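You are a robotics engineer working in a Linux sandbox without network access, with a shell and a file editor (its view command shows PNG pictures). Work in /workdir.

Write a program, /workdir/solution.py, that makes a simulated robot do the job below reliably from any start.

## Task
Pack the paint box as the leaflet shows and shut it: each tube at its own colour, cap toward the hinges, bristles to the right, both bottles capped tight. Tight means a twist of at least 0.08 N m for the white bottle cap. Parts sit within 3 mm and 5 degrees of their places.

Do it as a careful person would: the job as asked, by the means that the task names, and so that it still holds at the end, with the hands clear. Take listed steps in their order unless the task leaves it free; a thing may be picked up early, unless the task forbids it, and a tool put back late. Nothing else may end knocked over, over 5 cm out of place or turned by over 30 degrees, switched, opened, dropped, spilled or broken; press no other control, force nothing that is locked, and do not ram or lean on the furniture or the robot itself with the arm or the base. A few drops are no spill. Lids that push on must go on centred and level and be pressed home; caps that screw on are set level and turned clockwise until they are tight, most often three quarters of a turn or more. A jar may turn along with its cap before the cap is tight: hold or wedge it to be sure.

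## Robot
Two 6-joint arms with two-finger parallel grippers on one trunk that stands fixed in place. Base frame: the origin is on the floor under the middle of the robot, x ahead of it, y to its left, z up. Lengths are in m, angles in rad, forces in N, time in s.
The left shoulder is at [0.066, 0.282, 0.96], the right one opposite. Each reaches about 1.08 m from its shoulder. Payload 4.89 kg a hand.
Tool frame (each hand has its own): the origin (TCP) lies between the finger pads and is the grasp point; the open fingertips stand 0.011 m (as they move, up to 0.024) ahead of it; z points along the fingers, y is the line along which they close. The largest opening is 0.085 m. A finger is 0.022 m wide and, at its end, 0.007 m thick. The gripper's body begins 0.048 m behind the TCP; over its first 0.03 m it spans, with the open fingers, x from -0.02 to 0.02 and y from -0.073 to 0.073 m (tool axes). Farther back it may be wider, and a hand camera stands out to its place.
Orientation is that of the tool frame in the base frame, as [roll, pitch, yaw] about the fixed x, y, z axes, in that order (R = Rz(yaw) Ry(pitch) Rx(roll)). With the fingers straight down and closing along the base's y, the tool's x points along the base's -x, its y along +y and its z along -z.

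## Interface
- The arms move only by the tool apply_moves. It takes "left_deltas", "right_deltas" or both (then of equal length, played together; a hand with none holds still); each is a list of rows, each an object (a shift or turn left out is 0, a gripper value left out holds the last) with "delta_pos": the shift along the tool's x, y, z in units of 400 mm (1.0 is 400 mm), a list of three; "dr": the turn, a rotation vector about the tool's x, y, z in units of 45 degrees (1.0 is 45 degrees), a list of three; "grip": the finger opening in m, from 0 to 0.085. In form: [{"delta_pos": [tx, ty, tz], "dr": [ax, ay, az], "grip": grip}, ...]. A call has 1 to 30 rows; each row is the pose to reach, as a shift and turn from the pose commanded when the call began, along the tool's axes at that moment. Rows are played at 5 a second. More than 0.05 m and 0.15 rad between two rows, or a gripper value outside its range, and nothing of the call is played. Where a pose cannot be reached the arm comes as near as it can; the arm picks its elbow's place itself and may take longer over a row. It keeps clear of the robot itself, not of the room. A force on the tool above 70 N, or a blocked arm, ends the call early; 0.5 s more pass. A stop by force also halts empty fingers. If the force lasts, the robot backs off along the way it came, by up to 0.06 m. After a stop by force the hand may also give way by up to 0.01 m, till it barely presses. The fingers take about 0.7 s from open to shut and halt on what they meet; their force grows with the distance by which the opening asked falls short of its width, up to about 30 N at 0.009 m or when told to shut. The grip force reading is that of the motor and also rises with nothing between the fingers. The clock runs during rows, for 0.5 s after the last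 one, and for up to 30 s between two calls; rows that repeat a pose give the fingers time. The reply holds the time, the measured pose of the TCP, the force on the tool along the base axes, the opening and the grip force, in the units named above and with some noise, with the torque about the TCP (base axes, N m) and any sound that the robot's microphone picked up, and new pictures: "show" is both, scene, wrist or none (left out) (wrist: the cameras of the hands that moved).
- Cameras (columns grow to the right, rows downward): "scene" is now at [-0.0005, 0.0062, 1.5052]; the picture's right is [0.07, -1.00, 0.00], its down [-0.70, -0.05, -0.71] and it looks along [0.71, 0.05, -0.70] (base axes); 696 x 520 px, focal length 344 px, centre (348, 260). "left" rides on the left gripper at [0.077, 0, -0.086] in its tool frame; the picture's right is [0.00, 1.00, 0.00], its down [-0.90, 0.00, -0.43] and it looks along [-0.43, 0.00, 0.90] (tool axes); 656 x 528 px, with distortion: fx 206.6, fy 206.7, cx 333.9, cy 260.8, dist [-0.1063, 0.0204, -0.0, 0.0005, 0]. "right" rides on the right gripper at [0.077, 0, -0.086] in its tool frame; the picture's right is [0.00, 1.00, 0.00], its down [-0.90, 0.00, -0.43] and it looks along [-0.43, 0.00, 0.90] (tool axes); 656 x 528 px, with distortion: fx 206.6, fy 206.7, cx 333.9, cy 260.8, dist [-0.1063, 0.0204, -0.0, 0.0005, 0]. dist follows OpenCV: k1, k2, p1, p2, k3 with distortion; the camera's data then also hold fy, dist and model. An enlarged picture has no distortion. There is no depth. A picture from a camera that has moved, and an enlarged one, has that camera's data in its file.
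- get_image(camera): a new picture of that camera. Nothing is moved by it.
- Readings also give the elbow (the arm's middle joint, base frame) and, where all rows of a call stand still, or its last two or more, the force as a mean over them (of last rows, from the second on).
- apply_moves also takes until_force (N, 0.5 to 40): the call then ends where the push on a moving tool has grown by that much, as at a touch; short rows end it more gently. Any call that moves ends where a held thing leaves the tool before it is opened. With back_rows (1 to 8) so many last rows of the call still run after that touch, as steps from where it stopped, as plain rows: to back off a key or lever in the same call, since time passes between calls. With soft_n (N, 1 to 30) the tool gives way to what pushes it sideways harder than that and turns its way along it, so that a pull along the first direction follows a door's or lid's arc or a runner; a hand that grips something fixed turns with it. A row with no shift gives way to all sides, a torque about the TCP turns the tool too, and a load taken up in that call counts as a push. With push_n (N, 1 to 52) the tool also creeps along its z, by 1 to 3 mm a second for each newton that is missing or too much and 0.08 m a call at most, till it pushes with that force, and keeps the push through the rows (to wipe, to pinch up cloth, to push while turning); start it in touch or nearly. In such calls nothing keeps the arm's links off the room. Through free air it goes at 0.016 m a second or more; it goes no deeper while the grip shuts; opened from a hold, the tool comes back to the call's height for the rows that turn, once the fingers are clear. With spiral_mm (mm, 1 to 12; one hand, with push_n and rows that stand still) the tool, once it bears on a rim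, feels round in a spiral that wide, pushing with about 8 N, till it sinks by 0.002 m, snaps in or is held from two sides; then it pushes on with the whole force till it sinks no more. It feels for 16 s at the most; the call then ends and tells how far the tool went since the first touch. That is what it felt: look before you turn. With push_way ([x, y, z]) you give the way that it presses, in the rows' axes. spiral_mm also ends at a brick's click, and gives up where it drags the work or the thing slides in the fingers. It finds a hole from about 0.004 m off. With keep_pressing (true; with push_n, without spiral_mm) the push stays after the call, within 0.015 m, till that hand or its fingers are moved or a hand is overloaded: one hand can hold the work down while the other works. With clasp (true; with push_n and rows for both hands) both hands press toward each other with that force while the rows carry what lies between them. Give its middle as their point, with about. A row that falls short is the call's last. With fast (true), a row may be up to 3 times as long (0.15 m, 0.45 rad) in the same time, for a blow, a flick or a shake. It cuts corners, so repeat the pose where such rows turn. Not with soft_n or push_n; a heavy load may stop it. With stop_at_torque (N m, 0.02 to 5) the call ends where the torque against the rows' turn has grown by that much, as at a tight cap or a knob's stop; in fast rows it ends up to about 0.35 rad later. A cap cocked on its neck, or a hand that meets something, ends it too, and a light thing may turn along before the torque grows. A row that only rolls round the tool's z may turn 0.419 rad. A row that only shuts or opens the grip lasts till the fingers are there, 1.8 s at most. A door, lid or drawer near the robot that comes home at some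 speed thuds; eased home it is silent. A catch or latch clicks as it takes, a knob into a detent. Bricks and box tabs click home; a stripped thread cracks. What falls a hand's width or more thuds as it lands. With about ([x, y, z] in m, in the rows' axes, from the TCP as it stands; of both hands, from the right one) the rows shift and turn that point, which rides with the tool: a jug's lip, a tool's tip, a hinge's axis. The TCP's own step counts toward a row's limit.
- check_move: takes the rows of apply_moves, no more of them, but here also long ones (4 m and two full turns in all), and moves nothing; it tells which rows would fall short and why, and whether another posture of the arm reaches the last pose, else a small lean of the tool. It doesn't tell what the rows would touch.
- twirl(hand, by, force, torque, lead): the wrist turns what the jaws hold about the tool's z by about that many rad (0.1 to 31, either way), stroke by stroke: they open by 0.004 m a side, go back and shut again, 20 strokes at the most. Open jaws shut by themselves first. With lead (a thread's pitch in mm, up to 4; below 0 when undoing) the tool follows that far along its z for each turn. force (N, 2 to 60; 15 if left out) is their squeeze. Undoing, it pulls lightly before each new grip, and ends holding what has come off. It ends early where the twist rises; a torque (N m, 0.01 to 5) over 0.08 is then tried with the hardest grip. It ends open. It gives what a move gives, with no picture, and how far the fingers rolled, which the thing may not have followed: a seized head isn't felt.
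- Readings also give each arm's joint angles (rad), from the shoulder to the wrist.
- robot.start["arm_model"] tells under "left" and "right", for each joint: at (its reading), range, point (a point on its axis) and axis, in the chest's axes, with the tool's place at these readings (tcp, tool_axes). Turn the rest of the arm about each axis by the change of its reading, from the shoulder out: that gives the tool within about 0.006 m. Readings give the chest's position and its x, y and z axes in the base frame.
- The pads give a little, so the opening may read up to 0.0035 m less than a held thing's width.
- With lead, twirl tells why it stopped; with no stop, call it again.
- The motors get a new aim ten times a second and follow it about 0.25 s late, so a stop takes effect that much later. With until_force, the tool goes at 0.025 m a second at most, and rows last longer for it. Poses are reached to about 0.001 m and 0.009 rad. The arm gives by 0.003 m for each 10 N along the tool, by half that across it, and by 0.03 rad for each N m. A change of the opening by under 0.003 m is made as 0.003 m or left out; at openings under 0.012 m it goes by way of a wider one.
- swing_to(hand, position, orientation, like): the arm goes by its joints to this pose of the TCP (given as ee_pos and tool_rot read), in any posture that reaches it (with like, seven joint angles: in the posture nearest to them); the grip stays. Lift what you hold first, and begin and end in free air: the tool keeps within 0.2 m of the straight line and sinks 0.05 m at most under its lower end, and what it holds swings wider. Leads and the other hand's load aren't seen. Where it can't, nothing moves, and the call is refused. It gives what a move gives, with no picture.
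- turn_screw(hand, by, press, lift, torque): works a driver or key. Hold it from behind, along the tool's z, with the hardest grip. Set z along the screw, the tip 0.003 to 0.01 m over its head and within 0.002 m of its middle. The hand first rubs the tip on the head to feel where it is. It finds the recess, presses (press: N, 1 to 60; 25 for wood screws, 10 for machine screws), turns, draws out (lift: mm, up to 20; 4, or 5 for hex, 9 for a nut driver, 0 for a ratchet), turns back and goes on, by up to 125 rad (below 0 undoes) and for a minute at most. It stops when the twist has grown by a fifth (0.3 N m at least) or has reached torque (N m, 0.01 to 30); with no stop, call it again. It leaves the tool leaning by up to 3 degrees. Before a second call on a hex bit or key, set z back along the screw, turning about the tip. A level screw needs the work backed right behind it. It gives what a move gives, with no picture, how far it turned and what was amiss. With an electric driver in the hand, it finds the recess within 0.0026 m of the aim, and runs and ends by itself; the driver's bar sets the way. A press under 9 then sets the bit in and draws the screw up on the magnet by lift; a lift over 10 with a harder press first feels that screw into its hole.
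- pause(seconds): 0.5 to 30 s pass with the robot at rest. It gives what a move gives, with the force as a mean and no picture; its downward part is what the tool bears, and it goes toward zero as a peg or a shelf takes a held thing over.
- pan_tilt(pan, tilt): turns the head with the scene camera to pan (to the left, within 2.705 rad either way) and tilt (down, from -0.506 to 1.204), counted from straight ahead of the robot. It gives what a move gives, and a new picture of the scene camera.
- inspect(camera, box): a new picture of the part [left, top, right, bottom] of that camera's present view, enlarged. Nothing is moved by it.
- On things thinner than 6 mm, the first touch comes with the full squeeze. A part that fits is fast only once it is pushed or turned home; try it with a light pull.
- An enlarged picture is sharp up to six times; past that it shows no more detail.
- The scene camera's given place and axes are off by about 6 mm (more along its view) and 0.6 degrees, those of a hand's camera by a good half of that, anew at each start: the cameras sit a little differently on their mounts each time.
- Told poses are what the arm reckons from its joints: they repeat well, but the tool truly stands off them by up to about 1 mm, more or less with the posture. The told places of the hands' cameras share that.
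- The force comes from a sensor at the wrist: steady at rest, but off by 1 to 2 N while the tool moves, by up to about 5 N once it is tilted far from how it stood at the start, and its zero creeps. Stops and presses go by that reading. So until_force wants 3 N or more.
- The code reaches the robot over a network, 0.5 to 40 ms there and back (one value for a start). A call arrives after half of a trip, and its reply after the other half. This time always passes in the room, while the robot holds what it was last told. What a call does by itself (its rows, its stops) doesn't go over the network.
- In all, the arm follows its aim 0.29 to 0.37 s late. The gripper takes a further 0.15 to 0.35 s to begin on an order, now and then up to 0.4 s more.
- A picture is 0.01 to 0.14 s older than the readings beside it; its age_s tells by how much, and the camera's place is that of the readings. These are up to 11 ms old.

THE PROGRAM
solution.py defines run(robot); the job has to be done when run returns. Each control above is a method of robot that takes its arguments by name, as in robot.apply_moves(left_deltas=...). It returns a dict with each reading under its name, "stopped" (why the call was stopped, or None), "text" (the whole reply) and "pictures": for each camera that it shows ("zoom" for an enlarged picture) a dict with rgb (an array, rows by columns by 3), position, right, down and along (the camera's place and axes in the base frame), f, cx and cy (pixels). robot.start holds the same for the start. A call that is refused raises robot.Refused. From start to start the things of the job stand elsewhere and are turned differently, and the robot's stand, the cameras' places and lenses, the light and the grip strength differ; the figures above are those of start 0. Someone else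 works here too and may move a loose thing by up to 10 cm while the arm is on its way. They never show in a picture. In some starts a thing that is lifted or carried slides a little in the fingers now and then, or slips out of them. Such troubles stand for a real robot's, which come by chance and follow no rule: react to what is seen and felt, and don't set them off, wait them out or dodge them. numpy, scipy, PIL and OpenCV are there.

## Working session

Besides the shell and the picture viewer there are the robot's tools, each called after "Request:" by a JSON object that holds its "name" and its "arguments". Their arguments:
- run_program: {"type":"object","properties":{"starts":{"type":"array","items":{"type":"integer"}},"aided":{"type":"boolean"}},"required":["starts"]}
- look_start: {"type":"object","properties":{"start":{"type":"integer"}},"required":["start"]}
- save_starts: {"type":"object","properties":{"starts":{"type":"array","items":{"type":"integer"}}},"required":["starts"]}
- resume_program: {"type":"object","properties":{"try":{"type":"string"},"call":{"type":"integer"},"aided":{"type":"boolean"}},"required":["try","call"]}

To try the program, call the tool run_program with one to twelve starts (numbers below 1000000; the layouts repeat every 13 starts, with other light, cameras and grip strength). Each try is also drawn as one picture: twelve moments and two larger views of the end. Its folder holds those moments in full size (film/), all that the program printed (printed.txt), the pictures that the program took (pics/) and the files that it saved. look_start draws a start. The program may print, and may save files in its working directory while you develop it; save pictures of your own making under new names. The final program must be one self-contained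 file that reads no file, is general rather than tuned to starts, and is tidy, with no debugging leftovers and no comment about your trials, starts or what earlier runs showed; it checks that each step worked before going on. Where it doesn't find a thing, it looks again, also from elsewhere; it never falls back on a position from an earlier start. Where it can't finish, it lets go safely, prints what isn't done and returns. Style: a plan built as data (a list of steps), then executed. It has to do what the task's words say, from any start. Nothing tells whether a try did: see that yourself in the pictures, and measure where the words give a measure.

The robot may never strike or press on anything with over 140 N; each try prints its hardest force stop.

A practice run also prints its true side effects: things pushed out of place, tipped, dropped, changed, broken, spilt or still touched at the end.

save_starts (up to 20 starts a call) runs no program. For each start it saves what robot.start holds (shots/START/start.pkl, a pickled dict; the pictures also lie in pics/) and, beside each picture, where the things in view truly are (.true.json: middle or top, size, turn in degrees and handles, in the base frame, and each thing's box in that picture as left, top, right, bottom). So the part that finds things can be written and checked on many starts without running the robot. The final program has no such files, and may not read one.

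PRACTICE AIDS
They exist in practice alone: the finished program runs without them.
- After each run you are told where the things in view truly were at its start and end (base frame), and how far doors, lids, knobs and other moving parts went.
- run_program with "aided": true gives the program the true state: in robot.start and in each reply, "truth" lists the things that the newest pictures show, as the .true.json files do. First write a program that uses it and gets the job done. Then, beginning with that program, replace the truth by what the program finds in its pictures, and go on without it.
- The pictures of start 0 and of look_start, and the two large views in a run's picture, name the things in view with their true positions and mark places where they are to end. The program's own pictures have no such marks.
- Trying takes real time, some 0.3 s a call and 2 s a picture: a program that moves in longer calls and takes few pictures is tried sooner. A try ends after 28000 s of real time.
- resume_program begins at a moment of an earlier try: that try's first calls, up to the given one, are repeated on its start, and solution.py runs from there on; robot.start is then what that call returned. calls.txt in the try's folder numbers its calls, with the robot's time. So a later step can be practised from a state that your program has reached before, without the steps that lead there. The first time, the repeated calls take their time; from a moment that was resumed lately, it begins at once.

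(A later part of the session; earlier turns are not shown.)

```bash
cd /workdir && cat src/60_plan.py
```

```text
# ---------------------------------------------------------------------------------- choosing grips and ways

HOVER = 0.045
REGRASP = 6.0
LOST_MOTION = 1.5 * MM
PARKING = {'left': tool_pose((0.50, 0.30, 1.06), -35 * DEG, (-14 * DEG, -20 * DEG)),
           'right': tool_pose((0.48, -0.38, 1.06), 50 * DEG, (19 * DEG, -16 * DEG))}


class Station:
    """A pose at which a part is taken up, put down, or passed from hand to hand in the air."""

    def __init__(self, T, cost=0.0, final=False, airborne=False, most_lean=62 * DEG):
        self.pose, self.cost, self.final, self.airborne, self.most_lean = T, cost, final, airborne, most_lean


class Hold:
    """An arm that has a part by a grip at a station, with the opening at which its fingers come and go."""

    def __init__(self, arm, grip, station, tool, opening, cost):
        self.arm, self.grip, self.station, self.tool, self.opening, self.cost = arm, grip, station, tool, opening, cost
        self.part_pose = tool @ inv(grip.pose)

    def backed(self, distance=HOVER):
        """The tool drawn back from the part, as nearly upward as its fingers allow."""
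        y = self.tool[:3, 1]
        away = -self.tool[:3, 2] if self.station.airborne else unit(UP - y * y[2])
        return shift(*away * distance) @ self.tool


def links_line(arm, tool):
    joints = arm.linkage.solve(tool)[2]
    return np.vstack([np.linspace(a, b, count) for a, b, count in zip(joints, joints[1:], (14, 5, 2, 5, 2))])


def links_room(arm, tool, things, other_tool):
    """The room round the forearm and wrist, to the other arm and to the first four things: the furniture and the case."""
    line = links_line(arm, tool)
    apart = np.linalg.norm(line[:, None] - links_line(arm.other, other_tool), axis=2).min()
    return min([apart - 0.07] + [shape.clearance(apply(inv(T), line), 0.08) for shape, T in things[:4]]) - 0.05


def hand_room(tool, opening, things, limit=0.02):
    return room(hand_shape(round(opening / MM * 2) / 2), tool, things, limit)


class Route:
    """The search for the cheapest chain of holds that brings a part to one of its goals."""

    def __init__(self, scene, arms, part, goals=()):
        self.scene, self.arms, self.part, self.goals = scene, arms, part, list(goals)
        self.things, self.grips = scene.things(part), list(part.kind.grips)
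        self.holder = next((arm for arm in arms if arm.held is part), None)
        if self.holder:
            self.grips.append(Grip(inv(self.holder.in_hand), self.holder.held_width, 0.0))
        self.rough, self.hold = functools.lru_cache(None)(self.rough), functools.lru_cache(None)(self.hold)

    def rough(self, station):
        """All tool poses for a station, by twin and grip, and what they cost each arm by reach and lean alone."""
        tools = station.pose @ np.array(self.part.kind.twins)[:, None] @ np.array([grip.pose for grip in self.grips])
        lean = np.arccos(np.clip(-tools[..., 2, 2], -1, 1))
        cost = (lean / (40 * DEG)) ** 2 + 0.3 * (1 + tools[..., 0, 0]) + [grip.cost for grip in self.grips]
        spare = np.array([np.min([arm.spare(T) for T in (tools, shift(z=HOVER) @ tools)], axis=0)
                          for arm in self.arms])
        cost = cost + np.maximum(0, 1.2 - spare / 0.04) ** 2
        return tools, np.where((spare > 0.008) & (lean < station.most_lean), cost, np.inf)

    def hold(self, station, arm, grip, taking):
        """The best hold at a station that keeps clear of everything, or None."""
        tools, costs = self.rough(station)
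        width = self.grips[grip].width
        for twin in np.argsort(costs[arm, :, grip])[:np.isfinite(costs[arm, :, grip]).sum()]:
            tool = tools[twin, grip]
            if links_room(self.arms[arm], tool, self.things, PARKING[self.arms[arm].other.name]) < 0.004:
                continue
            for play, cost in ((12, 0.0), (7, 0.4), (4, 1.0), (2.8, 2.0)) if taking else ((6, 0.0), (2.8, 0.2)):
                opening = min(width + play * MM, OPEN)
                left = hand_room(tool, opening, self.things, 3 * MM)
                cost += costs[arm, twin, grip] + max(0, 1 - left / (2.5 * MM)) + 2 * self.part.failures(tool)
                hold = Hold(self.arms[arm], self.grips[grip], station, tool, opening, cost)
                if left > 0.3 * MM and all(hand_room(T, opening, self.things, 3 * MM) > 1 * MM
                                           for T in (hold.backed(), shift(z=HOVER) @ tool)):
                    return hold
        return None

    def free_spots(self, avoid=()):
        """Level places with room round them, for each way that the part can lie and face."""
        kind, scene = self.part.kind, self.scene
        rows = [scene.bench @ shift(y=y) for y in (-0.125, -0.06, 0.02)] + [scene.table @ shift(0, -0.21, TABLE_TOP - MAT_TOP)]
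        spots = [row @ shift(x) for row in rows for x in np.arange(-0.36, 0.4, 0.06)]
        others = scene.case() + scene.loose(self.part) + [(FIXTURES, scene.bench)] + list(avoid)
        middle = (self.part.pose[:3, 3] + self.goals[0].pose[:3, 3]) / 2 if self.goals else self.part.pose[:3, 3]
        spots.sort(key=lambda spot: np.linalg.norm(spot[:2, 3] - (0.68, middle[1])) + 0.03 * (spot[2, 3] < MAT_TOP - MM))
        for resting, fold in kind.lies:
            rolls, size = 4.0 * (kind.round and fold == 1), np.ptp(apply(resting, kind.shape.corners), axis=0)
            if size[:2].min() < 0.4 * size[2]:
                continue
            for yaw in np.arange(0, 360 / fold, 45) if fold else [0]:
                poses = (spot @ turn('z', yaw * DEG) @ resting for spot in spots)
                free = (T for T in poses if self.level_under(T) and room(kind.shape, T, others, 0.024) > 0.022)
                yield from (Station(T, REGRASP + rolls + 0.1 * rank) for rank, T in enumerate(itertools.islice(free, 0, 5, 2)))

    def level_under(self, T):
        """Whether the part lies wholly on the mat or wholly on the table."""
        corners, scene = apply(T, self.part.shape.corners), self.scene
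        if corners[:, 2].min() > MAT_TOP - 4 * MM:
            return scene.within(scene.bench, corners, (0.42, 0.152)).all()
        return (scene.table_seen and scene.within(scene.table, corners, (0.58, 0.25)).all()
                and not scene.within(scene.bench, corners, (0.432, 0.162)).any())

    def roomier_shifts(self):
        """Level shifts that would give the part more room, the best first."""
        part, scene = self.part, self.scene
        others = scene.case() + scene.loose(part) + [(FIXTURES, scene.bench), (BACKDROP, scene.table)]
        if part.corners()[:, 2].min() < MAT_TOP - 4 * MM:
            others.append((MAT.shape, scene.bench))
        now, steps = room(part.shape, part.pose, others), []
        for step in np.vstack([ring(2, 0, length, sides=12) for length in (0.02, 0.03, 0.06, 0.09)]) @ scene.box[:3, :3].T:
            rooms = [room(part.shape, shift(*step * share) @ part.pose, others, 0.03) for share in (0.1, 0.3, 0.6, 1)]
            if min(rooms) > min(now - 0.5 * MM, 2 * MM) and self.level_under(shift(*step) @ part.pose):
                steps.append((rooms[-1] - 0.15 * np.linalg.norm(step) - 0.4 * max(0.0, part.pose[0, 3] + step[0] - 0.9), step))
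        return [step for _, step in sorted(steps, key=lambda pair: -pair[0])[:6]]

    def fingertip_poses(self, step):
        """Poses at which shut fingertips get a purchase on the part, to draw it by a shift.

        A brush would roll away except at its flat ferrule, and a tube goes toward its tail only if hooked by its shoulder.
        """
        part, way = self.part, unit(step)
        hooked = part.kind is TUBE and way @ part.pose[:3, 1] < -0.5
        spot = np.r_[apply(part.pose, (0.045 * (part.kind is BRUSH), 0.029 * hooked, 0))[:2], part.corners()[:, 2].max()]
        leans = [lean for size in (20, 40, 55) for lean in ring(2, 0, size * DEG, sides=8) if not hooked or abs(unit(lean) @ way) < 0.4]
        for lean in [np.zeros(3)] * (not hooked) + leans:
            for ahead, yaw in itertools.product((-2,) if lean.any() else (-3, 0, 3, 5.5, 8), range(0, 360, 45)):
                tool = tool_pose((0, 0, 0), heading(self.scene.box) + yaw * DEG, lean[:2])
                corners = apply(tool, hand_shape(0).corners)
                yield shift(*spot + way * ahead * MM - corners[corners[:, 2] < corners[:, 2].min() + 0.5 * MM].mean(0)) @ tool

    def drag(self):
        """A way to draw the part onto a goal that it lies just beside, or else to more room: an arm, its pose and the shift."""
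        part = self.part
        steps = [(goal.pose - part.pose)[:3, 3] * (1, 1, 0) for goal in self.goals[:1] if gap(goal.pose, part.pose)[0] < 0.012]
        for step in [step + unit(step) * LOST_MOTION for step in steps] or (self.roomier_shifts() if part.searches else []):
            for tool, arm in itertools.product(self.fingertip_poses(step), self.arms):
                if part.failures(tool) < 2 and all(
                        arm.spare(T) > 0.012 and links_room(arm, T, self.things, PARKING[arm.other.name]) > 0.004
                        and hand_room(T, 0, self.things, 3 * MM) > 1 * MM for T in (tool, shift(*step) @ tool, shift(z=HOVER) @ tool)):
                    return arm, tool, step
        return None

    def passing_places(self):
        between = self.scene.bench @ shift(0, -0.19, 0.21)
        for (resting, _), yaw, tilt in itertools.product(self.part.kind.lies, range(0, 360, 90), (-45, 45)):
            T = between @ turn('y', tilt * DEG) @ turn('z', yaw * DEG) @ pose(axes=resting[:3, :3])
            yield Station(T, 1.5 * REGRASP, airborne=True)

    def apart(self, giving, taking):
        """Whether two hands can have the part at once."""
        return (giving.arm is not taking.arm and links_room(giving.arm, giving.tool, [], taking.tool) > 0.01
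                and all(hand_room(giving.tool, giving.opening, [(hand_shape(round(taking.opening / MM)), T)]) > 0.01
                        for T in (taking.tool, taking.backed())))

    def search(self, stations):
        """A* over holds. Clearances are worked out only for the links that come to the front of the queue."""
        to_goal = np.min([self.rough(goal)[1].min(1) + goal.cost for goal in self.goals], axis=0)
        rest = np.minimum(to_goal, REGRASP + 1)
        queue, order, done = [], itertools.count(), set()

        def offer(spent, guess, chain, link):
            heapq.heappush(queue, (spent + guess, next(order), spent, chain, link))

        def take(spent, chain, station):
            costs = self.rough(station)[1].min(1)[:, :len(self.part.kind.grips)]
            for arm, grip in np.argwhere(np.isfinite(costs)).tolist():
                offer(spent, costs[arm, grip] + rest[arm, grip], chain, (station, arm, grip, True))

        def bring(spent, chain, arm, grip):
            for station in stations:
                cost = self.rough(station)[1][arm, :, grip].min() + station.cost
                if np.isfinite(cost):
                    offer(spent, cost + (not station.final), chain, (station, arm, grip, False))

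        if self.holder:
            bring(0.0, [], self.arms.index(self.holder), len(self.grips) - 1)
        else:
            take(0.0, [], Station(self.part.pose))
        while queue and self.hold.cache_info().misses < 2500:
            _, _, spent, chain, link = heapq.heappop(queue)
            station, arm, grip, taking = link
            key = (arm, grip) if taking else (station, arm, grip) if station.airborne else station
            hold = None if key in done else self.hold(*link)
            if hold is None:
                continue
            if not chain or chain[-1] is not hold:
                if taking and station.airborne and not self.apart(chain[-1], hold):
                    continue
                spent += hold.cost + station.cost * (not taking)
                offer(spent, rest[arm, grip] if taking else not station.final, chain + [hold], link)
            elif station.final:
                return chain
            else:
                done.add(key)
                bring(spent, chain, arm, grip) if taking else take(spent, chain, station)
        return None

    def to_free_spot(self):
        self.goals = [Station(shift(z=drop) @ spot.pose, spot.cost + 500 * drop, final=True)
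                      for spot in self.free_spots() for drop in (0, 4 * MM, 12 * MM)]
        return self.search(self.goals) if self.goals else None

    def holds(self):
        """The chain of holds, straight to a goal if that can be done, else by way of other stations."""
        return self.goals and (self.search(self.goals) or self.search([*self.goals, *self.free_spots(), *self.passing_places()]))


def clear_way(arm, goal, things, opening):
    """Poses that lead the hand and its load round everything to a goal. Only its two ends may be tight."""
    def left(T):
        load = room(arm.held.shape, T @ arm.in_hand, things) if arm.held else 1.0
        return min(load, hand_room(T, opening, things), links_room(arm, T, things, arm.other.aim) + 0.008)

    def stood_off(T, height, back):
        toward = unit(arm.linkage.base[:2] - T[:2, 3])
        return shift(*toward * back, max(0.0, height - T[2, 3])) @ T

    def wanted(T, widening):
        return min(0.012, *(margin - 1 * MM + widening * np.dot(gap(end, T), (1, 0.1)) for end, margin in ends))

    start = arm.aim
    ends, top = [(T, left(T)) for T in (start, goal)], max(start[2, 3], goal[2, 3])
    ways = [[]] + [[stood_off(start, height, a), stood_off(goal, height, b)] for height in (top, 0.87, 0.93, 1.0, 1.07)
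                   if height >= top for a, b in itertools.product((0.0, 0.08, 0.2), repeat=2)]
    ways.sort(key=lambda way: np.linalg.norm(np.diff([T[:3, 3] for T in (start, *way, goal)], axis=0), axis=1).sum())
    for widening, way in itertools.product((0.12, 0.03), ways):
        poses = arm.path(*way, goal, step=0.02, swing=0.15)
        if (arm.spare(np.array(poses)).min() > min(0.004, arm.spare(start) - 1 * MM)
                and all(left(T) > wanted(T, widening) for T in poses)):
            return [*way, goal]
    raise Trouble(f'no clear way for the {arm.name} arm')
```

```bash
cd /workdir && cat src/72_handling.py
```

```text
# ---------------------------------------------------------------------------------- taking and putting

# By how many mm the fingers close under a tube's width, and the force in N that then tells that they have it.
TUBE_SQUEEZES = ((0.7, 1.6), (0.95, 1.3), (1.2, 1.0), (1.5, 1.0), (1.8, 1.0), (2.2, 1.0))
WIGGLE = [(x * size * MM, y * size * MM) for size in (1.4, 2.8) for x, y in ((0, 1), (0, -1), (1, 0), (-1, 0))]


class Seat:
    """A part's place in the box (in mm), how deep it is let in there, the offsets at which it may be let go,
    and how far off it may seem to sit."""

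    def __init__(self, place, depth, resting=LEVEL, releases=((0, 0, 0.3),), off=2.4, askew=4 * DEG):
        self.pose, self.depth = shift(*np.array(place) * MM) @ resting, depth * MM
        self.releases, self.off, self.askew = np.array(releases) * MM, np.array(off) * MM, askew

    def stations(self, box):
        return [Station(box @ shift(*offset) @ self.pose, np.abs(offset) @ (1000, 1000, 400), final=True)
                for offset in self.releases]

    def takes(self, box, kind, T):
        """Whether a thing at this pose sits in the seat."""
        seated = box @ self.pose
        if kind.round:
            askew = np.arccos(np.clip(seated[:3, 2] @ T[:3, 2], -1, 1))
        else:
            trust = np.where(np.arange(3) == kind.axis, 0.5, 1.0)
            askew = min(np.linalg.norm(six_of(inv(seated @ twin) @ T)[3:] * trust) for twin in kind.twins)
        x, y, z = (inv(seated) @ T)[:3, 3] / self.off
        return np.linalg.norm([x, y, max(z, -z / 2)]) < 1 and askew < self.askew


class Handler(Watcher):
    """The robot at the bench, as it moves parts."""

    def close_on(self, part, hold):
        """Close the fingers on a part; tells whether they have it. A tube gets no more squeeze than can just be felt."""
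        arm = hold.arm
        if part.kind is not TUBE:
            arm.jaws(hold.grip.width - 9 * MM)
            return -3 * MM < arm.width - hold.grip.width < 2.5 * MM
        points = apply(inv(hold.tool) @ part.pose, part.shape.points)
        width = np.ptp(points[(np.abs(points[:, 0]) < PAD[0][0] * MM) & (points[:, 2] < tip_ahead(hold.grip.width)), 1])
        for squeeze, enough in TUBE_SQUEEZES:
            arm.jaws(width - squeeze * MM)
            if arm.squeeze() > enough:
                return True
            arm.jaws(hold.opening)
        return False

    def grasp(self, part, hold):
        """Feel down round a part and take hold of it."""
        arm = hold.arm
        arm.steer(hold.backed(0.028), 0.7 * MM)
        if arm.feel(hold.tool, 5) > 2 * MM:
            arm.move(hold.backed())
            raise Trouble(f'the fingers met something on their way to the {part.name}')
        if not self.close_on(part, hold):
            self.release(hold)
            raise Trouble(f'the fingers did not close on the {part.name}')
        arm.held, arm.held_width, arm.mishaps = part, arm.width, 0
        arm.in_hand = hold.grip.centred(inv(arm.pose) @ part.pose)
        if part.kind is BAR:
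            # The bar rolls till two sides lie on the pads, and the opening tells which two those are.
            roll = turn('x', np.arctan2(arm.in_hand[1, 2], arm.in_hand[1, 1]))
            arm.in_hand = arm.in_hand @ roll @ (LEVEL if arm.width < 13 * MM else ROLLED)

    def release(self, hold):
        arm = hold.arm
        arm.jaws(hold.opening)
        arm.held, hold.tool = None, arm.aim
        arm.move(hold.backed())

    def take(self, part, hold):
        """Close a hand on a part, unless a close look shows that it needs another grip; tells whether it did."""
        thought = part.pose
        self.sight(hold.arm, part, hold.backed(), hold.opening)
        seen = min((part.pose @ twin for twin in part.kind.twins), key=lambda T: gap(T, thought)[1])
        off, askew = gap(thought, seen)
        part.pose, hold.tool = seen, seen @ inv(thought) @ hold.tool
        if off > 8 * MM or askew > 8 * DEG or hand_room(hold.tool, hold.opening, self.scene.things(part)) < -0.3 * MM:
            return False
        self.grasp(part, hold)
        return True

    def hand_over(self, part, giving, taking):
        self.travel(giving.arm, giving.tool)
        if self.take(part, taking):
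            self.release(giving)
            self.park(giving.arm)
        giving.arm.in_hand = inv(giving.arm.pose) @ part.pose

    def set_down(self, part, hold):
        arm = hold.arm
        self.travel(arm, shift(z=HOVER) @ hold.tool)
        arm.feel(shift(z=-2 * MM) @ hold.tool, step=0.002)
        part.pose = self.scene.squared(part.kind, hold.part_pose)
        self.release(hold)

    def line_up(self, part, hold, height):
        """Look at the load and the box, and bring the load over its place; tells whether it sat as was thought."""
        arm, scene = hold.arm, self.scene
        seated, part.pose = inv(scene.box) @ hold.part_pose, arm.pose @ arm.in_hand
        view = arm.look(np.vstack([part.corners(), part.corners(hold.part_pose)]), 0.012)
        if not scene.refit_box([view]):
            self.look_round()
            return False
        hold.part_pose, part.pose = scene.box @ seated, arm.pose @ arm.in_hand
        self.check_load(arm, [view, self.side_view(arm, hold.part_pose)])
        tool = hold.part_pose @ inv(arm.in_hand)
        off, askew = gap(tool, hold.tool)
        if off > 3 * MM or askew > 3 * DEG:
            return False
        hold.tool = tool
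        arm.steer(shift(z=height) @ tool, 0.25 * MM if arm.aim[2, 3] < tool[2, 3] + height + 3 * MM else 1)
        return True

    def work_in(self, hold):
        """Press a load lightly on the rim that has stopped it, and shift it about; tells whether it sank in."""
        arm = hold.arm
        for offset in WIGGLE:
            aside, height = self.scene.box[:3, :2] @ offset, arm.pose[2, 3]
            arm.press(shift(*aside) @ hold.tool, 5)
            if arm.pose[2, 3] < height - 1.2 * MM:
                tool = shift(*aside * 0.5) @ hold.tool
                arm.move(shift(z=max(0.0, arm.pose[2, 3] - tool[2, 3])) @ tool)
                if arm.pose[2, 3] < tool[2, 3] + 1 * MM or arm.feel(tool, 6, 0.0015) < 2 * MM:
                    return True
        return False

    def insert(self, part, hold, seat):
        """Let a part into its place, let go of it and see how it sits."""
        arm, scene, entry = hold.arm, self.scene, seat.depth + 3 * MM
        self.travel(arm, shift(z=HOVER) @ hold.tool)
        if not (self.line_up(part, hold, entry) and self.line_up(part, hold, entry)):
            return
        if arm.feel(hold.tool, step=0.0015) > 2 * MM and not self.work_in(hold):
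            arm.move(shift(z=HOVER) @ hold.tool)
            raise Trouble(f'the {part.name} did not go in')
        self.release(hold)
        part.pose = scene.box @ seat.pose
        view = arm.look(part.corners(), 0.015)
        scene.refit_box([view])
        views = scene.clear_views([view], part)
        part.pose = scene.nearby(views, part, part.pose, RESTING)
        if scene.grade(views, part, part.pose) < SEEN or not seat.takes(scene.box, part.kind, part.pose):
            self.sight(arm, part, hold.backed(), hold.opening)

    def drag(self, part, arm, tool, step):
        """Set the shut fingertips lightly on a part and draw it along."""
        thought = part.pose
        self.sight(arm, part, shift(z=HOVER) @ tool, 0)
        if gap(thought, part.pose)[0] < 5 * MM:
            part.tried.append(tool)
            arm.move(shift(z=0.012) @ tool)
            arm.feel(shift(z=-0.015) @ tool, 3, 0.002)
            arm.press(shift(*step) @ tool, 3)
            arm.move(shift(z=HOVER) @ arm.aim)
            part.pose = shift(*step) @ part.pose
            self.sight(arm, part, arm.aim, 0)

    def advance(self, part, goals, seat=None):
        """Make the next move that brings a part nearer to one of its goals."""
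        if self.holder(part) and self.holder(part).mishaps > 1:
            return self.give_up(part)
        route = Route(self.scene, self.rig.arms, part, goals)
        holds = route.holds()
        if not holds:
            drag = not self.holder(part) and route.drag()
            if drag:
                return self.drag(part, *drag)
            self.give_up(part)
            raise Trouble(f'there is no way to move the {part.name}')
        hold = holds[0]
        part.tried.append(hold.tool)
        if hold.arm.held is not part:
            if self.take(part, hold):
                hold.arm.move(shift(z=HOVER) @ hold.arm.aim)
        elif hold.station.airborne:
            self.hand_over(part, *holds[:2])
        elif hold.station.final and seat:
            self.insert(part, hold, seat)
        else:
            self.set_down(part, hold)
        part.tried.pop()

    def give_up(self, part):
        """Put a part down wherever there is room, if a hand has it, and forget where it is."""
        for arm in self.rig.arms:
            if arm.held is part:
                route = Route(self.scene, [arm], part)
                holds = route.to_free_spot()
                if holds:
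                    self.set_down(part, holds[0])
        if not self.holder(part):
            part.lose()

    def holder(self, part):
        return next((arm for arm in self.rig.arms if arm.held is part), None)

    def recover(self, trouble):
        """After a mishap, find out what the hands still hold, and lift those that are close to things."""
        print(trouble)
        self.rig.call('pause', seconds=1)
        for arm in self.rig.arms:
            arm.mishaps += 1
            if arm.held and (arm.width < arm.held_width - 2.2 * MM or arm.squeeze() < 0.7):
                part, arm.held = arm.held, None
                if not self.holder(part):
                    part.pose = arm.pose @ arm.in_hand
                    part.lose()
            if self.scene.bench is not None and hand_room(arm.pose, arm.width, self.scene.things(arm.held)) < 0.008:
                arm.play(arm.path(shift(z=HOVER) @ arm.aim))

    def persist(self, done, attempt, tries, failure):
        """Make attempts until something is done, recovering from each mishap."""
        for _ in range(tries):
            if done():
                return
            try:
                attempt()
            except Trouble as trouble:
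                self.recover(trouble)
        if not done():
            raise Trouble(failure)

    def is_seated(self, part, seat):
        return part.pose is not None and not self.holder(part) and seat.takes(self.scene.box, part.kind, part.pose)

    def pack(self, part, seat):
        def attempt():
            self.scene.need_open_lid()
            if part.pose is None:
                self.look_for(part)
            else:
                self.advance(part, seat.stations(self.scene.box), seat)

        self.persist(lambda: self.is_seated(part, seat), attempt, 24, f'the {part.name} is not in its place')
```

```bash
cd /workdir && cat src/75_closing.py src/80_plan.py dev/hooks.py dev/lib.py
```

```text
# ---------------------------------------------------------------------------------- the box, the caps and the lid

BOX_GRIP = tool_pose((0.130, SOCKET_ROW * MM, 0.0105), 90 * DEG)
BOX_PIVOT, BOX_HOME, BOX_BACKS = -0.03, 0.015, (0.072, 0.06, 0.05)
CAP_GRIP = tool_pose((0, 0, tip_ahead(0.025) - 4.5 * MM), 90 * DEG)
CAP_LOOSE, CAP_TIGHT, CAP_TORQUE = 57, 52, 0.14


def lag_of_box(arm, block_width, way):
    """How the box lags behind the hand that turns it one way, told by how far it has prised the fingers apart."""
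    angles, pivot = np.arange(25) * DEG, shift(*BOX_GRIP[:3, 3])
    twist = np.interp(arm.width, (block_width + 0.022 * np.sin(angles)) / np.cos(angles), angles)
    return pivot @ turn('z', -way * twist) @ inv(pivot)


class Packer(Handler):
    """The robot at the bench, with all that the job asks of it."""

    def find_everything(self):
        rounds, self.surveyed = iter(LOOKOUTS), False
        self.persist(lambda: self.surveyed, lambda: self.survey(next(rounds)), len(LOOKOUTS), 'the things are not in sight')

    def carrier(self, boxes):
        """An arm and its grip that can slide the box through these poses, or None."""
        scene, boxes = self.scene, np.array([self.scene.box, *boxes])
        for lean, arm, way in itertools.product(sorted(range(-12, 13, 2), key=abs), self.rig.arms, (0, np.pi)):
            grip = BOX_GRIP @ turn('y', lean * DEG) @ shift(z=-tip_ahead(0.06)) @ turn('z', way)
            spare, rolls, _ = arm.linkage.solve(boxes @ grip)
            if spare.min() > 0.008 and np.abs(np.diff(rolls)).max() < 1 and all(
                    links_room(arm, box @ grip, scene.furniture() + scene.case(box), PARKING[arm.other.name]) > 0 for box in boxes):
                return arm, grip
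        return None

    def slide_box(self, boxes):
        """Take the box by the block of its sockets and slide it through these poses."""
        scene = self.scene
        if not self.carrier(boxes):
            raise Trouble('there is no way to slide the box')
        arm, grip = self.carrier(boxes)
        self.travel(arm, shift(z=HOVER) @ scene.box @ grip, 0.068)
        if not scene.refit_box([arm.look(apply(scene.box, [(0.06, -0.1, 0.04), (0.16, 0.05, 0.04), (0.16, -0.1, 0)]))]):
            return self.look_round()
        arm.steer(shift(z=0.035) @ scene.box @ grip, 0.7 * MM)
        if arm.feel(scene.box @ grip) > 2 * MM:
            raise Trouble('the fingers met something on their way to the box')
        arm.jaws(0.0)
        scene.move_box(levelled(scene.box, MAT_TOP))
        block_width, way = arm.width, np.sign(heading(inv(boxes[0]) @ boxes[:2][-1]))
        for box in boxes + boxes[-1:]:
            stopped = arm.play(arm.path(box @ inv(scene.box) @ arm.aim, step=0.008, swing=0.06))
            scene.move_box(levelled(arm.pose @ inv(grip) @ lag_of_box(arm, block_width, way), MAT_TOP))
            if stopped or gap(arm.aim, scene.box @ grip)[1] > 28 * DEG:
                break
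        arm.play(arm.path(scene.box @ grip, swing=0.06))
        arm.jaws(0.068)
        arm.move(shift(z=HOVER) @ arm.aim)
        if not scene.refit_box(self.look_about(scene.box[:3, 3])):
            self.look_round()

    def box_at(self, y, angle=0.0):
        """The box's pose on the middle line of the mat, turned by an angle from how it stands."""
        return pose(apply(self.scene.bench, (0, y, 0))) @ turn('z', heading(self.scene.box) + angle)

    def turn_box(self):
        """Clear one thing out of the box's way, or if nothing is in it, slide the box up to a quarter of the way round."""
        scene, ways = self.scene, []
        scene.need_open_lid()
        for part in scene.parts:
            if part.pose is None and part.searches < 3:
                return self.look_for(part)
        angle = heading(inv(scene.box) @ scene.bench)
        for sweep in (angle, angle - np.sign(angle) * 2 * np.pi):
            boxes = [self.box_at(np.interp(abs(sweep - part), (15 * DEG, 50 * DEG), (BOX_HOME, BOX_PIVOT)), part)
                     for part in np.linspace(0, sweep, 2 + int(abs(sweep) / (6 * DEG)))]
            stage = boxes[:len(boxes) // 2 + 1] if abs(sweep) > 120 * DEG else boxes
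            if abs(sweep) < 215 * DEG and self.carrier(stage):
                swept = [thing for box in boxes for thing in scene.case(box)]
                blockers = [part for part in scene.parts if self.holder(part) or part.pose is not None
                            and not scene.in_box(part.pose) and room(part.shape, part.pose, swept) < 5 * MM]
                ways.append((sorted(blockers, key=lambda part: not self.holder(part)), swept, stage))
        if not ways:
            raise Trouble('there is no way to turn the box')
        blockers, swept, stage = min(ways, key=lambda way: len(way[0]))
        if not blockers:
            return self.slide_box(stage)
        spots = Route(scene, self.rig.arms, blockers[0]).free_spots(swept)
        goals = [Station(spot.pose, spot.cost, final=True) for spot in spots]
        backs = [self.box_at(y) for y in BOX_BACKS if y > (inv(scene.bench) @ scene.box)[1, 3] + 0.012 and self.carrier([self.box_at(y)])]
        if backs and not Route(scene, self.rig.arms, blockers[0], goals).holds():
            self.slide_box(backs[:1])
        else:
            self.advance(blockers[0], goals)

    def face_box(self):
        """Turn the box round if need be, and then survey afresh, as its inside gives the cameras better marks."""
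        def facing():
            return abs(heading(inv(self.scene.bench) @ self.scene.box)) < 25 * DEG

        if not facing():
            self.persist(facing, self.turn_box, 24, 'the box does not face the robot')
            self.find_everything()

    def tighten(self, cap, seat):
        """Turn a cap that sits on its bottle until the twist is there; tells whether it went down and is tight."""
        scene = self.scene
        arm = max(self.rig.arms, key=lambda arm: arm.spare(scene.box @ seat.pose @ CAP_GRIP))
        self.travel(arm, shift(z=HOVER) @ scene.box @ seat.pose @ CAP_GRIP, 0.035)
        scene.refit_box([arm.look(cap.corners(), 0.03)])
        tool = levelled(scene.box @ seat.pose, cap.pose[2, 3]) @ CAP_GRIP
        arm.steer(shift(z=0.014) @ tool)
        if arm.feel(tool, step=0.003) > 2 * MM:
            raise Trouble('the fingers met something on their way to the cap')
        reply = arm.twirl(by=14, torque=CAP_TORQUE, lead=2.5)
        cap.pose = levelled(cap.pose, min(cap.pose[2, 3], arm.pose[2, 3] - CAP_GRIP[2, 3]))
        arm.jaws(0.035)
        arm.move(shift(z=HOVER) @ arm.aim)
        self.sight(arm, cap, shift(z=HOVER) @ tool, 0.035)
        return 'rose to the torque' in reply['text']

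    def screw_on(self, cap, x):
        loose, tight = Seat((x, SOCKET_ROW, CAP_LOOSE), 6, askew=10 * DEG), Seat((x, SOCKET_ROW, CAP_TIGHT), 0)
        halfway, twists = Seat((x, SOCKET_ROW, (CAP_LOOSE + CAP_TIGHT) / 2), 0, askew=10 * DEG), [False]

        def attempt():
            if not any(self.is_seated(cap, seat) for seat in (halfway, tight)):
                self.pack(cap, loose)
            twists.append(self.tighten(cap, loose))

        self.persist(lambda: twists[-1] and self.is_seated(cap, tight), attempt, 4, 'the cap is not tight')

    def at_tab(self, angle):
        """The tool's pose when its fingertips pinch the sides of the lid's tab, with the lid so far open."""
        box = self.scene.box
        pivot = apply(box @ hinged(angle), (0, -0.2165, 0.01425))
        return tool_pose(pivot, heading(box) + np.pi / 2, box[:2, 0] * 45 * DEG) @ shift(z=4 * MM - tip_ahead(0.04))

    def look_at_lid(self, arm):
        self.travel(arm, self.at_tab(self.scene.lid) @ shift(z=-0.06), 0.06)
        front = [(-0.08, -0.22, 0.03), (0.08, -0.22, -0.03), (0, -0.1, 0)]
        angles = (self.scene.lid, 0) if self.scene.lid < 80 * DEG else (self.scene.lid,)
        self.scene.refit_lid([arm.look(np.vstack([apply(self.scene.box @ hinged(angle), front) for angle in angles]))])

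    def lower_lid(self):
        """Lead the lid down by its tab."""
        scene = self.scene
        arc = np.array([self.at_tab(angle) for angle in np.linspace(scene.lid, 0, 10)])
        arm = max(self.rig.arms, key=lambda arm: arm.spare(arc).min())
        self.look_at_lid(arm)
        arm.steer(self.at_tab(scene.lid) @ shift(z=-0.02), 0.7 * MM)
        arm.feel(self.at_tab(scene.lid), 5)
        arm.jaws(0.034)
        if arm.width > 0.037:
            steps = np.r_[np.arange(scene.lid, 6 * DEG, -2.5 * DEG), np.arange(min(scene.lid, 6 * DEG), 0, -0.5 * DEG)]
            if not arm.play([self.at_tab(angle) for angle in steps[steps > 2 * DEG]]):
                arm.play([self.at_tab(angle) for angle in steps[steps <= 2 * DEG]] + [self.at_tab(0)], until_force=6)
            scene.lid = min(steps, key=lambda angle: gap(self.at_tab(angle), arm.pose)[0], default=0.0)
        arm.jaws(0.06)
        arm.move(arm.aim @ shift(z=-0.06))
        self.look_at_lid(arm)

    def shut_lid(self):
        self.persist(lambda: self.scene.lid < 1.2 * DEG, self.lower_lid, 3, 'the lid is not shut')

    def stand_back(self):
        """Put down what the hands hold and take them clear of the bench."""
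        for arm in self.rig.arms:
            self.persist(lambda: not arm.held, lambda: self.give_up(arm.held), 3, f'the {arm.name} hand is not empty')
        for arm in self.rig.arms:
            self.persist(lambda: gap(arm.aim, PARKING[arm.name])[0] < 0.02, lambda: self.park(arm), 3, f'the {arm.name} hand is not clear')


# ---------------------------------------------------------------------------------- the job

def plan(scene):
    """The leaflet's steps, each as its words, the skill that does it and that skill's arguments."""
    tube_releases = [(x, 0, z) for x in (0, -1, 1) for z in (3, 3.8, 5)]
    return [
        ('find the box and the parts', Packer.find_everything),
        ('turn the box to face the robot', Packer.face_box),
        *[(f'lay the {tube.name} in its slot', Packer.pack, tube, Seat((x, 46.3, 12.3), 6, RESTING_TUBE, tube_releases))
          for tube, x in zip(scene.tubes.values(), SLOTS)],
        ('lay the keeper bar over the tubes', Packer.pack, scene.bar, Seat((0, BAR_NOTCH, 29.3), 15.7)),
        ('slide the divider in', Packer.pack, scene.divider, Seat((DIVIDER_GROOVE, SOCKET_ROW, 21), 32, off=(2.4, 6, 2.4))),
        ('stand the dipper in its socket', Packer.pack, scene.dipper, Seat((SOCKETS[0], SOCKET_ROW, 21), 12)),
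        *[('stand a bottle in its socket', Packer.pack, bottle, Seat((x, SOCKET_ROW, 31), 12))
          for bottle, x in zip(scene.bottles, SOCKETS[1:])],
        *[('screw a cap on tight', Packer.screw_on, cap, x) for cap, x in zip(scene.caps, SOCKETS[1:])],
        *[('lay a brush in the racks', Packer.pack, brush, Seat((-74, y, 30.3), 8, releases=[(0, 0, z) for z in (0.5, 3, 5, 7, 8)]))
          for brush, y in zip(scene.brushes, NOTCHES)],
        ('shut the lid', Packer.shut_lid),
    ]


def run(robot):
    packer = Packer(robot)
    steps = plan(packer.scene)
    try:
        while steps:
            _, skill, *arguments = steps[0]
            skill(packer, *arguments)
            steps.pop(0)
    except Trouble as trouble:
        print(f'Stopped, as {trouble}. Not done:', '; '.join(words for words, *_ in steps))
    try:
        packer.stand_back()
    except Trouble as trouble:
        print(f'Could not stand back, as {trouble}.')


# ================= dev hooks
import pickle, time, sys, traceback
np.set_printoptions(precision=1, suppress=True, linewidth=200)
LOG = open('log.txt', 'w'); COUNT = [0, 0]; RIG = []
def log(*a):
    print('%5.0f/%d' % (RIG[0].state['time'] if RIG else 0, COUNT[1]), *a, file=LOG, flush=True)
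def show(T): return np.r_[T[:3, 3] * 1000, Rotation.from_matrix(T[:3, :3]).as_euler('xyz', degrees=True)].round(1)
def dev(T): s = six_of(T); return np.r_[s[:3] * 1000, s[3:] / DEG].round(1)
def tell(h):
    y, l = yaw_and_lean(h.tool); return '%s%s(%.2f,%.2f) y%.0f l%.0f/%.0f o%.0f c%.1f' % (h.arm.name[0], '^' * h.station.airborne, *h.tool[:2, 3], y / DEG, *(l / DEG), (h.opening - h.grip.width) / MM, h.cost)
def wrap(cls, name, after=None, before=None):
    old = getattr(cls, name, None)
    if old is None: return
    def new(self, *a, **k):
        memo = before(self, *a, **k) if before else None
        r = old(self, *a, **k)
        if after: after(self, r, memo, *a, **k)
        return r
    setattr(cls, name, new)
def _call(self, r, m, control, **k):
    COUNT[1] += 1
    if not RIG: RIG.append(self)
    extra = [l for l in r['text'].split('\n') if l and not l.startswith(('left', 'right', 'time', 'chest', 'head', 'hardest press', 'stops so far'))]
    if extra and control != 'inspect': log('   >', control, ' | '.join(extra).replace('; the commanded pose now lies on the row\'s line, as far along as the tool got', '').replace('the force on the tool changed by as much as was asked', 'touch')[:200])
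wrap(Rig, 'call', _call)
TRUTH = []
def vs_truth(part):
    c = [np.array(a['centre']) for a in TRUTH if a['name'].split()[-1] == part.name.split()[-1]]
    if not c or part.pose is None: return ''
    return 'err %s' % min(((part.pose[:3, 3] - p) * 1000 for p in c), key=np.linalg.norm).round(1)
def camera_pose(picture):
    return pose(picture['position'], Rotation.from_matrix(np.stack([picture['right'], picture['down'], picture['along']], axis=1)).as_matrix())
def _look(self, v, m, *a, **k):
    COUNT[0] += 1; v.n = COUNT[0]; TRUTH[:] = self.rig.state.get('truth') or []
    pickle.dump(dict(jpg=cv2.imencode('.jpg', v.rgb, [1, 97])[1], f=v.f, cx=v.centre[0] + .5, cy=v.centre[1] + .5, tool=v.tool, mount=self.mount, width=self.width, arm=self.name, other=(self.other.pose, self.other.width), truth=list(TRUTH), grey=self.grey, in_hand=self.in_hand, held=self.held and PK[0].scene.parts.index(self.held),
                     scene=dict(table=PK[0].scene.table, bench=PK[0].scene.bench, box=PK[0].scene.box, lid=PK[0].scene.lid, poses=[p.pose for p in PK[0].scene.parts])), open('v%03d.pkl' % v.n, 'wb'))
wrap(Arm, 'look', _look)
PK = []
wrap(Packer, '__init__', lambda self, *a: PK.append(self))
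wrap(Route, 'holds', lambda self, r, t0: log('route', self.part.name, '%.0fs' % (time.process_time() - t0), ' | '.join(tell(h) for h in r or [])), lambda self: time.process_time())
GR = []
wrap(Scene, 'grade', lambda self, r, m, *a: GR.append(round(r * 100)))
SU = []; _support = support
def support(*a): r = _support(*a); SU.append(round(r * 100)); return r
wrap(Scene, 'settled', lambda self, r, m, views, part, T: log('  settled v%d' % COUNT[0], part.name, GR[-3:], dev(inv(T) @ r[1])))
wrap(Watcher, 'sight', lambda self, r, m, arm, part, *a: TRUTH and log('   ', vs_truth(part)))
wrap(Arm, 'press', lambda self, r, m, T, f: log('  press', (self.pose - T)[:3, 3] * 1000, self.read('force'), self.read('wrist_torque')))
wrap(Scene, 'find_near', lambda self, r, m, views, part, *a: log('  find_near v%d' % COUNT[0], part.name, sorted(GR[-20:])[-4:], part.pose is not None and show(part.pose), vs_truth(part)))
wrap(Scene, 'find_parts', lambda self, r, old, *a: log('  found v%d' % COUNT[0], *[(p.name, p.pose is not None and show(p.pose)[:3].round().tolist()) for p in old] if len(old) < 6 else ['missing', [p.name for p in old if p.pose is None]]), lambda self, *a: [p for p in self.parts if p.pose is None])
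wrap(Scene, 'refit_box', lambda self, r, old, *a: log('  box v%d' % COUNT[0], r, dev(inv(old) @ self.box)), lambda self, *a: self.box)
wrap(Watcher, 'check_load', lambda self, r, old, arm, *a: log('  load v%d' % COUNT[0], SU[-2:], np.r_[(arm.in_hand - old)[:3, 3] * 1000, dev(arm.in_hand @ inv(old))[3:]], vs_truth(arm.held)), lambda self, arm, *a: arm.in_hand)
wrap(Arm, 'jaws', lambda self, r, m, o: log('  jaws %.1f -> %.1f' % (o / MM, self.width / MM), self.read('gripper_force'), self.read('force')))
wrap(Arm, 'feel', lambda self, r, m, T, *a, **k: log('  feel %.1f' % (r * 1000), (self.pose - T)[:3, 3] * 1000, self.read('force')))
wrap(Handler, 'is_seated', lambda self, r, m, part, seat: part.pose is not None and not any(a.held for a in self.rig.arms) and self.scene.in_box(part.pose) and log('seated', part.name, r, GR[-1:], show(inv(seat.pose) @ inv(self.scene.box) @ part.pose), vs_truth(part)))
wrap(Packer, 'slide_box', lambda self, r, m, boxes: log('  slid', show(inv(self.scene.bench) @ self.scene.box)))
wrap(Route, 'drag', lambda self, r, m: log('  drag', r and (r[0].name, show(r[1]), r[2] * 1000)))
wrap(Arm, 'play', lambda self, r, m, poses, *a, **k: not self.held and self.width > .055 and self.read('gripper_force') > 12 and log('  play', self.width, self.read('force'), self.read('wrist_torque'), show(inv(PK[0].scene.bench) @ PK[0].scene.box)[[0, 1, 5]]))
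_ti = Trouble.__init__
def _trouble(self, *a): _ti(self, *a); log('TROUBLE', *a, GR[-2:], SU[-2:])
Trouble.__init__ = _trouble
def snapshot(pk, i):
    S = pk.scene
    pickle.dump(dict(step=i, call=COUNT[1], table=S.table, bench=S.bench, box=S.box, lid=S.lid, greys=[a.grey for a in pk.rig.arms], poses=[p.pose for p in S.parts], arms=[(a.aim, a.mount, a.held and S.parts.index(a.held), a.in_hand, a.held_width) for a in pk.rig.arms],
                     state={k: v for k, v in pk.rig.state.items() if k != 'pictures'}, lenses={k: {**v, 'rgb': v['rgb'].shape} for k, v in pk.rig.lenses.items()}), open('s%02d.pkl' % i, 'wb'))
RESUME = None
_plan0 = plan
def plan(scene):
    def logged(i, words, action):
        def f(pk, *a):
            snapshot(pk, i); log('== step', i, words); return action(pk, *a)
        return f
    steps = [(w, logged(i, w, act), *a) for i, (w, act, *a) in enumerate(_plan0(scene))]
    return steps[RESUME['step']:] if RESUME else steps
_pinit = Packer.__init__
def _resumed(self, robot):
    if RESUME:
        class R:
            start = {**RESUME['state'], 'pictures': {k: {**v, 'rgb': np.zeros(v['rgb'], np.uint8)} for k, v in RESUME['lenses'].items()}}
            def __getattr__(s, n): return getattr(robot, n)
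        _pinit(self, R()); S = self.scene; COUNT[1] = RESUME['call']
        S.bench, S.box, S.lid = (RESUME[k] for k in ('bench', 'box', 'lid')); S.table = RESUME.get('table', S.bench); S.table_seen = True
        for a, g in zip(self.rig.arms, RESUME.get('greys') or [RESUME['grey']] * 2): a.grey = g
        for p, T in zip(S.parts, RESUME['poses']): p.pose = T
        for a, (aim, mount, held, in_hand, w) in zip(self.rig.arms, RESUME['arms']):
            a.aim, a.mount, a.held, a.in_hand, a.held_width = aim, mount, None if held is None else S.parts[held], in_hand, w
    else: _pinit(self, robot)
Packer.__init__ = _resumed
wrap(Scene,'refit_lid',lambda self,r,m,*a: log('  lid v%d'%COUNT[0], round(self.lid/DEG,2), SU[-3:]))
wrap(Scene,'find_table',lambda self,r,m,*a: log('  table', self.table_seen, SU[-4:], show(self.table)[[0,1,5]], show(self.bench)[[0,1,5]]))
import pickle,glob,sys,time,os,json
open('/workdir/tmp/all%d.py'%os.getpid(),'w').write(''.join(open(_f).read() for _f in sorted(glob.glob('/workdir/src/*.py')))); os.replace('/workdir/tmp/all%d.py'%os.getpid(),'/workdir/tmp/all.py'); exec(compile(open('/workdir/tmp/all.py').read(),'/workdir/tmp/all.py','exec'))
np.set_printoptions(precision=2,suppress=True,linewidth=200)
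def loadv(f,mount=MOUNT):
    d=pickle.load(open(f,'rb')); tool=camera_pose(d)@inv(MOUNT)
    v=View(d,tool@mount,[(finger_screen(round(d.get('width',.085)/MM)),tool)]); v.tool=tool; v.truth=d.get('truth'); v.name=f; v.width=d.get('width',.085); return v
def draw(v,items,sc=1,col=(0,255,0)):
    im=cv2.resize(v.rgb[...,::-1],None,fx=sc,fy=sc,interpolation=cv2.INTER_CUBIC).copy()
    for shape,T in items:
        for p in outline(v,shape,T)[1]: cv2.circle(im,tuple(np.round((p+0.5)*sc-0.5).astype(int)),0 if sc<2 else 1,col,-1)
    return im[::-1,::-1]
def mont(ims,cols,sc,out='tmp/a.png'):
    ims=[cv2.resize(i,(int(656*sc),int(528*sc)),interpolation=cv2.INTER_AREA) for i in ims]
    while len(ims)%cols: ims.append(ims[0]*0)
    cv2.imwrite(out,np.vstack([np.hstack(ims[i:i+cols]) for i in range(0,len(ims),cols)]))
def truth(s):
    t=[]
    for f in ('scene','left','right'):
        for a in json.load(open(f'/workdir/shots/{s%13}/pics/000_{f}.true.json'))['things']:
            if not any(a['centre']==b['centre'] for b in t): t.append(a)
    return t
def bench_of(t):
    d={a['name'].split()[1]:a for a in t}
    p,q=np.array(d['violet']['centre'][:2]),np.array(d['divider']['centre'][:2])
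    R=turn('z',np.arctan2(*(q-p)[::-1])-np.arctan2(159,610)); return pose([*p,0.752])@R@shift(.215,.079)
def show(T): return np.r_[T[:3,3]*1000,Rotation.from_matrix(T[:3,:3]).as_euler('xyz',degrees=True)].round(2)
def last_run(s=None):
    return sorted(glob.glob('/workdir/runs/*_start%s'%('*' if s is None else s)))[-1]
@functools.lru_cache(None)
def greys(run):
    run=[r for r in sorted(glob.glob('/workdir/runs/*_start'+run.split('start')[1])) if os.path.exists(r+'/s00.pkl') and os.path.exists(r+'/v005.pkl')][-1]
    def one(n):
        d=pickle.load(open(f'{run}/v{n:03d}.pkl','rb')); d['rgb']=cv2.imdecode(d['jpg'],1); return View(d,np.eye(4))
    return dict(left=grey_of([one(1),one(2)]),right=grey_of([one(4),one(5)]))
def loadd(run,n):
    d=pickle.load(open(f'{run}/v{n:03d}.pkl','rb')); d['rgb']=cv2.imdecode(d['jpg'],1)
    v=View(d,d['tool']@d['mount'],[(finger_screen(round(d['width']/MM)),d['tool'])]); v.tool=d['tool']; v.opening=round(d['width']/MM,1); v.d=d
    S=Scene(); q=d['scene']; S.bench,S.box,S.lid=q['bench'],q['box'],q['lid']; S.table=q.get('table',S.bench); S.table_seen=True; v.grey=d.get('grey'); v.grey=greys(run)[d['arm']] if v.grey is None else v.grey
    for p,T in zip(S.parts,q['poses']): p.pose=T
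    if d['held'] is not None: S.parts[d['held']].pose=d['tool']@d['in_hand']
    return v,S
def dots(v,shape,T,sc=2,pad=25,gain=1.0):
    i,w=support(v,shape,T); im=cv2.resize(np.uint8(255*(v.rgb[...,::-1]/255)**gain),None,fx=sc,fy=sc,interpolation=cv2.INTER_CUBIC); P=(v.project(apply(T,shape.points[i]))+.5)*sc-.5
    for q,k in zip(P,w): cv2.circle(im,tuple(np.round(q).astype(int)),1,(0,255*k,255*(1-k)),-1)
    a=np.maximum(P.min(0)-pad,0).astype(int); b=(P.max(0)+pad).astype(int); return im[a[1]:b[1],a[0]:b[0]][::-1,::-1]
def row(ims,out='tmp/a.png'):
    H=max(i.shape[0] for i in ims); cv2.imwrite(out,np.hstack([cv2.copyMakeBorder(i,0,H-i.shape[0],0,4,0) for i in ims]))
def dv(T): s=six_of(T); return np.r_[s[:3]*1000,s[3:]/DEG].round(1)
def camera_pose(picture):
    return pose(picture['position'], Rotation.from_matrix(np.stack([picture['right'], picture['down'], picture['along']], axis=1)).as_matrix())
def dots(v,shape,T,sc=2,pad=25,gain=1.0):
    i,px,_,_,w=match(v,shape,T,.6*MM); P=v.project(apply(T,shape.points[i])); w=w/(1+(np.linalg.norm(P-px,axis=1)/max(.9,.45*MM*v.f/gap(v.camera,T)[0]))**4)
    im=cv2.resize(np.uint8(255*(v.rgb[...,::-1]/255)**gain),None,fx=sc,fy=sc,interpolation=cv2.INTER_CUBIC); P=(P+.5)*sc-.5
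    for q,k in zip(P,w): cv2.circle(im,tuple(np.round(q).astype(int)),1,(0,255*k,255*(1-k)),-1)
    a=np.maximum(P.min(0)-pad,0).astype(int); b=(P.max(0)+pad).astype(int); return im[a[1]:b[1],a[0]:b[0]][::-1,::-1]
class Dummy:
    def __init__(s,start): s.start=start
def snap(run,n):
    "an offline Packer from a snapshot"
    R=pickle.load(open(sorted(glob.glob('/workdir/runs/*'+run))[-1]+'/s%02d.pkl'%n,'rb'))
    pk=Packer(Dummy({**R['state'],'pictures':R['lenses']})); S=pk.scene
    S.bench,S.box,S.lid=(R[k] for k in ('bench','box','lid')); S.table=R.get('table',S.bench); S.table_seen=True
    for p,T in zip(S.parts,R['poses']): p.pose=T
    for a,(aim,mount,held,in_hand,w) in zip(pk.rig.arms,R['arms']): a.aim,a.mount,a.held,a.in_hand,a.held_width=aim,mount,None if held is None else S.parts[held],in_hand,w
    return pk
```

```bash
cd /workdir && cat dev/surv.py; cat dev/rep.sh; for s in 60 76 64 51; do echo == $s; grep -n "table\|step [012] \|lid v" runs/037_start$s/log.txt | head -20; done
```

```text
# offline survey of saved runs against truth
exec(open('dev/lib.py').read())
def resurvey(run):
    pk=snap(run,1); V=[]; tr=[]; ns=[1,2,4,5]
    if 'found v10' in open(f'runs/{run}/log.txt').read()[:600]: ns+=[7,8,9,10]
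    for n in ns:
        v,_=loadd('runs/'+run,n); a=pk.rig.left if v.d['arm']=='left' else pk.rig.right; v.camera=v.tool@a.mount; v.screens.append((hand_shape(round(v.d['other'][1]/MM)),v.d['other'][0])); V.append(v); tr+=v.d['truth']
    return pk,V,tr
if __name__=='__main__':
  for run in sys.argv[1:]:
    pk,V,tr=resurvey(run); S=Scene(); S.find_box(V[:4]); S.find_bench(V[:4]); S.find_table(V[:4]); S.refit_box(V[:4]); S.refit_lid(V[:4]); S.find_parts(V)
    out=[]
    for p in S.parts:
        c=[np.array(a['centre']) for a in tr if a['name'].split()[-1]==p.name.split()[-1] and (p.paint=='paint' or p.paint in a['name'])]
        if p.pose is None: out.append(p.name+' missing')
        elif c:
            e=min((p.pose[:3,3]-q for q in c),key=np.linalg.norm)*1000
            if np.linalg.norm(e)>4.5: out.append('%s %s'%(p.name,e.round()))
    print(run,S.table_seen,show(S.table)[[0,1,5]],'mat %.2f'%grade([v.among(S.case()) for v in V[:4]],MAT.shape,S.bench),dv(inv(pk.scene.bench)@S.bench)[[0,1,5]],out,flush=True)
# rep.sh run: the notable lines of a log
cd /workdir; for r in runs/$1*; do echo "##### $r $(tail -1 $r/log.txt | cut -c1-10)"; grep "TROUBLE\|seated.*False\|drag\|find_near\|heard\|left the tool\|blocked\|lid v\|slid\|above 70" $r/log.txt | grep -v "seated cap False \[[0-9]*\] \[ *-\?[01]\.[0-9]* *-\?[01]\." | uniq | cut -c1-${2:-130} | head -${3:-14}; done
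== 60
1:    0/0 == step 0 find the box and the parts
2:   18/12   table True [66, 62, 62, 62] [799.2 101.9 -90.1] [825.7 112.5 -91.5]
4:   18/12   lid v6 95.08 [58, 28, 58]
6:   45/21 == step 1 turn the box to face the robot
80:  250/127   table True [12, 55, 55, 55] [847.7 104.4 -90.3] [831.6 118.5 -91.1]
82:  250/127   lid v32 94.8 [58, 31, 58]
84:  250/127 == step 2 lay the white tube in its slot
== 76
1:    0/0 == step 0 find the box and the parts
2:   19/12   table True [11, 63, 63, 63] [840.5   1.7 -90.1] [827.9  24.9 -91. ]
4:   19/12   lid v6 94.91 [69, 25, 69]
6:   48/21 == step 1 turn the box to face the robot
73:  254/119   table True [11, 56, 56, 56] [845.4   0.6 -90. ] [833.   22.8 -90.8]
75:  254/119   lid v29 95.21 [55, 30, 55]
77:  254/119 == step 2 lay the white tube in its slot
== 64
1:    0/0 == step 0 find the box and the parts
2:   17/12   table True [12, 57, 57, 57] [839.2   1.1 -89.8] [823.6  15.  -89.9]
4:   17/12   lid v6 94.91 [64, 21, 64]
6:   45/21 == step 1 turn the box to face the robot
80:  257/132   table True [30, 44, 44, 44] [839.8   6.5 -89.8] [824.4  12.2 -89.8]
83:  285/145   table True [69, 69, 69, 69] [838.7   3.5 -90. ] [822.9  16.9 -89.5]
85:  285/145   lid v34 -1.18 [0, 38, 0]
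87:  285/145 == step 2 lay the white tube in its slot
== 51
1:    0/0 == step 0 find the box and the parts
2:   17/12   table True [18, 58, 58, 57] [841.3   1.3 -90. ] [825.2  14.4 -89.9]
4:   17/12   lid v6 95.04 [57, 21, 57]
6:   45/21 == step 1 turn the box to face the robot
78:  255/125   table True [16, 41, 41, 41] [851.4   5.3 -89.8] [825.3  16.7 -89.7]
80:  255/125   lid v28 97.5 [56, 29, 56]
82:  255/125 == step 2 lay the white tube in its slot
```

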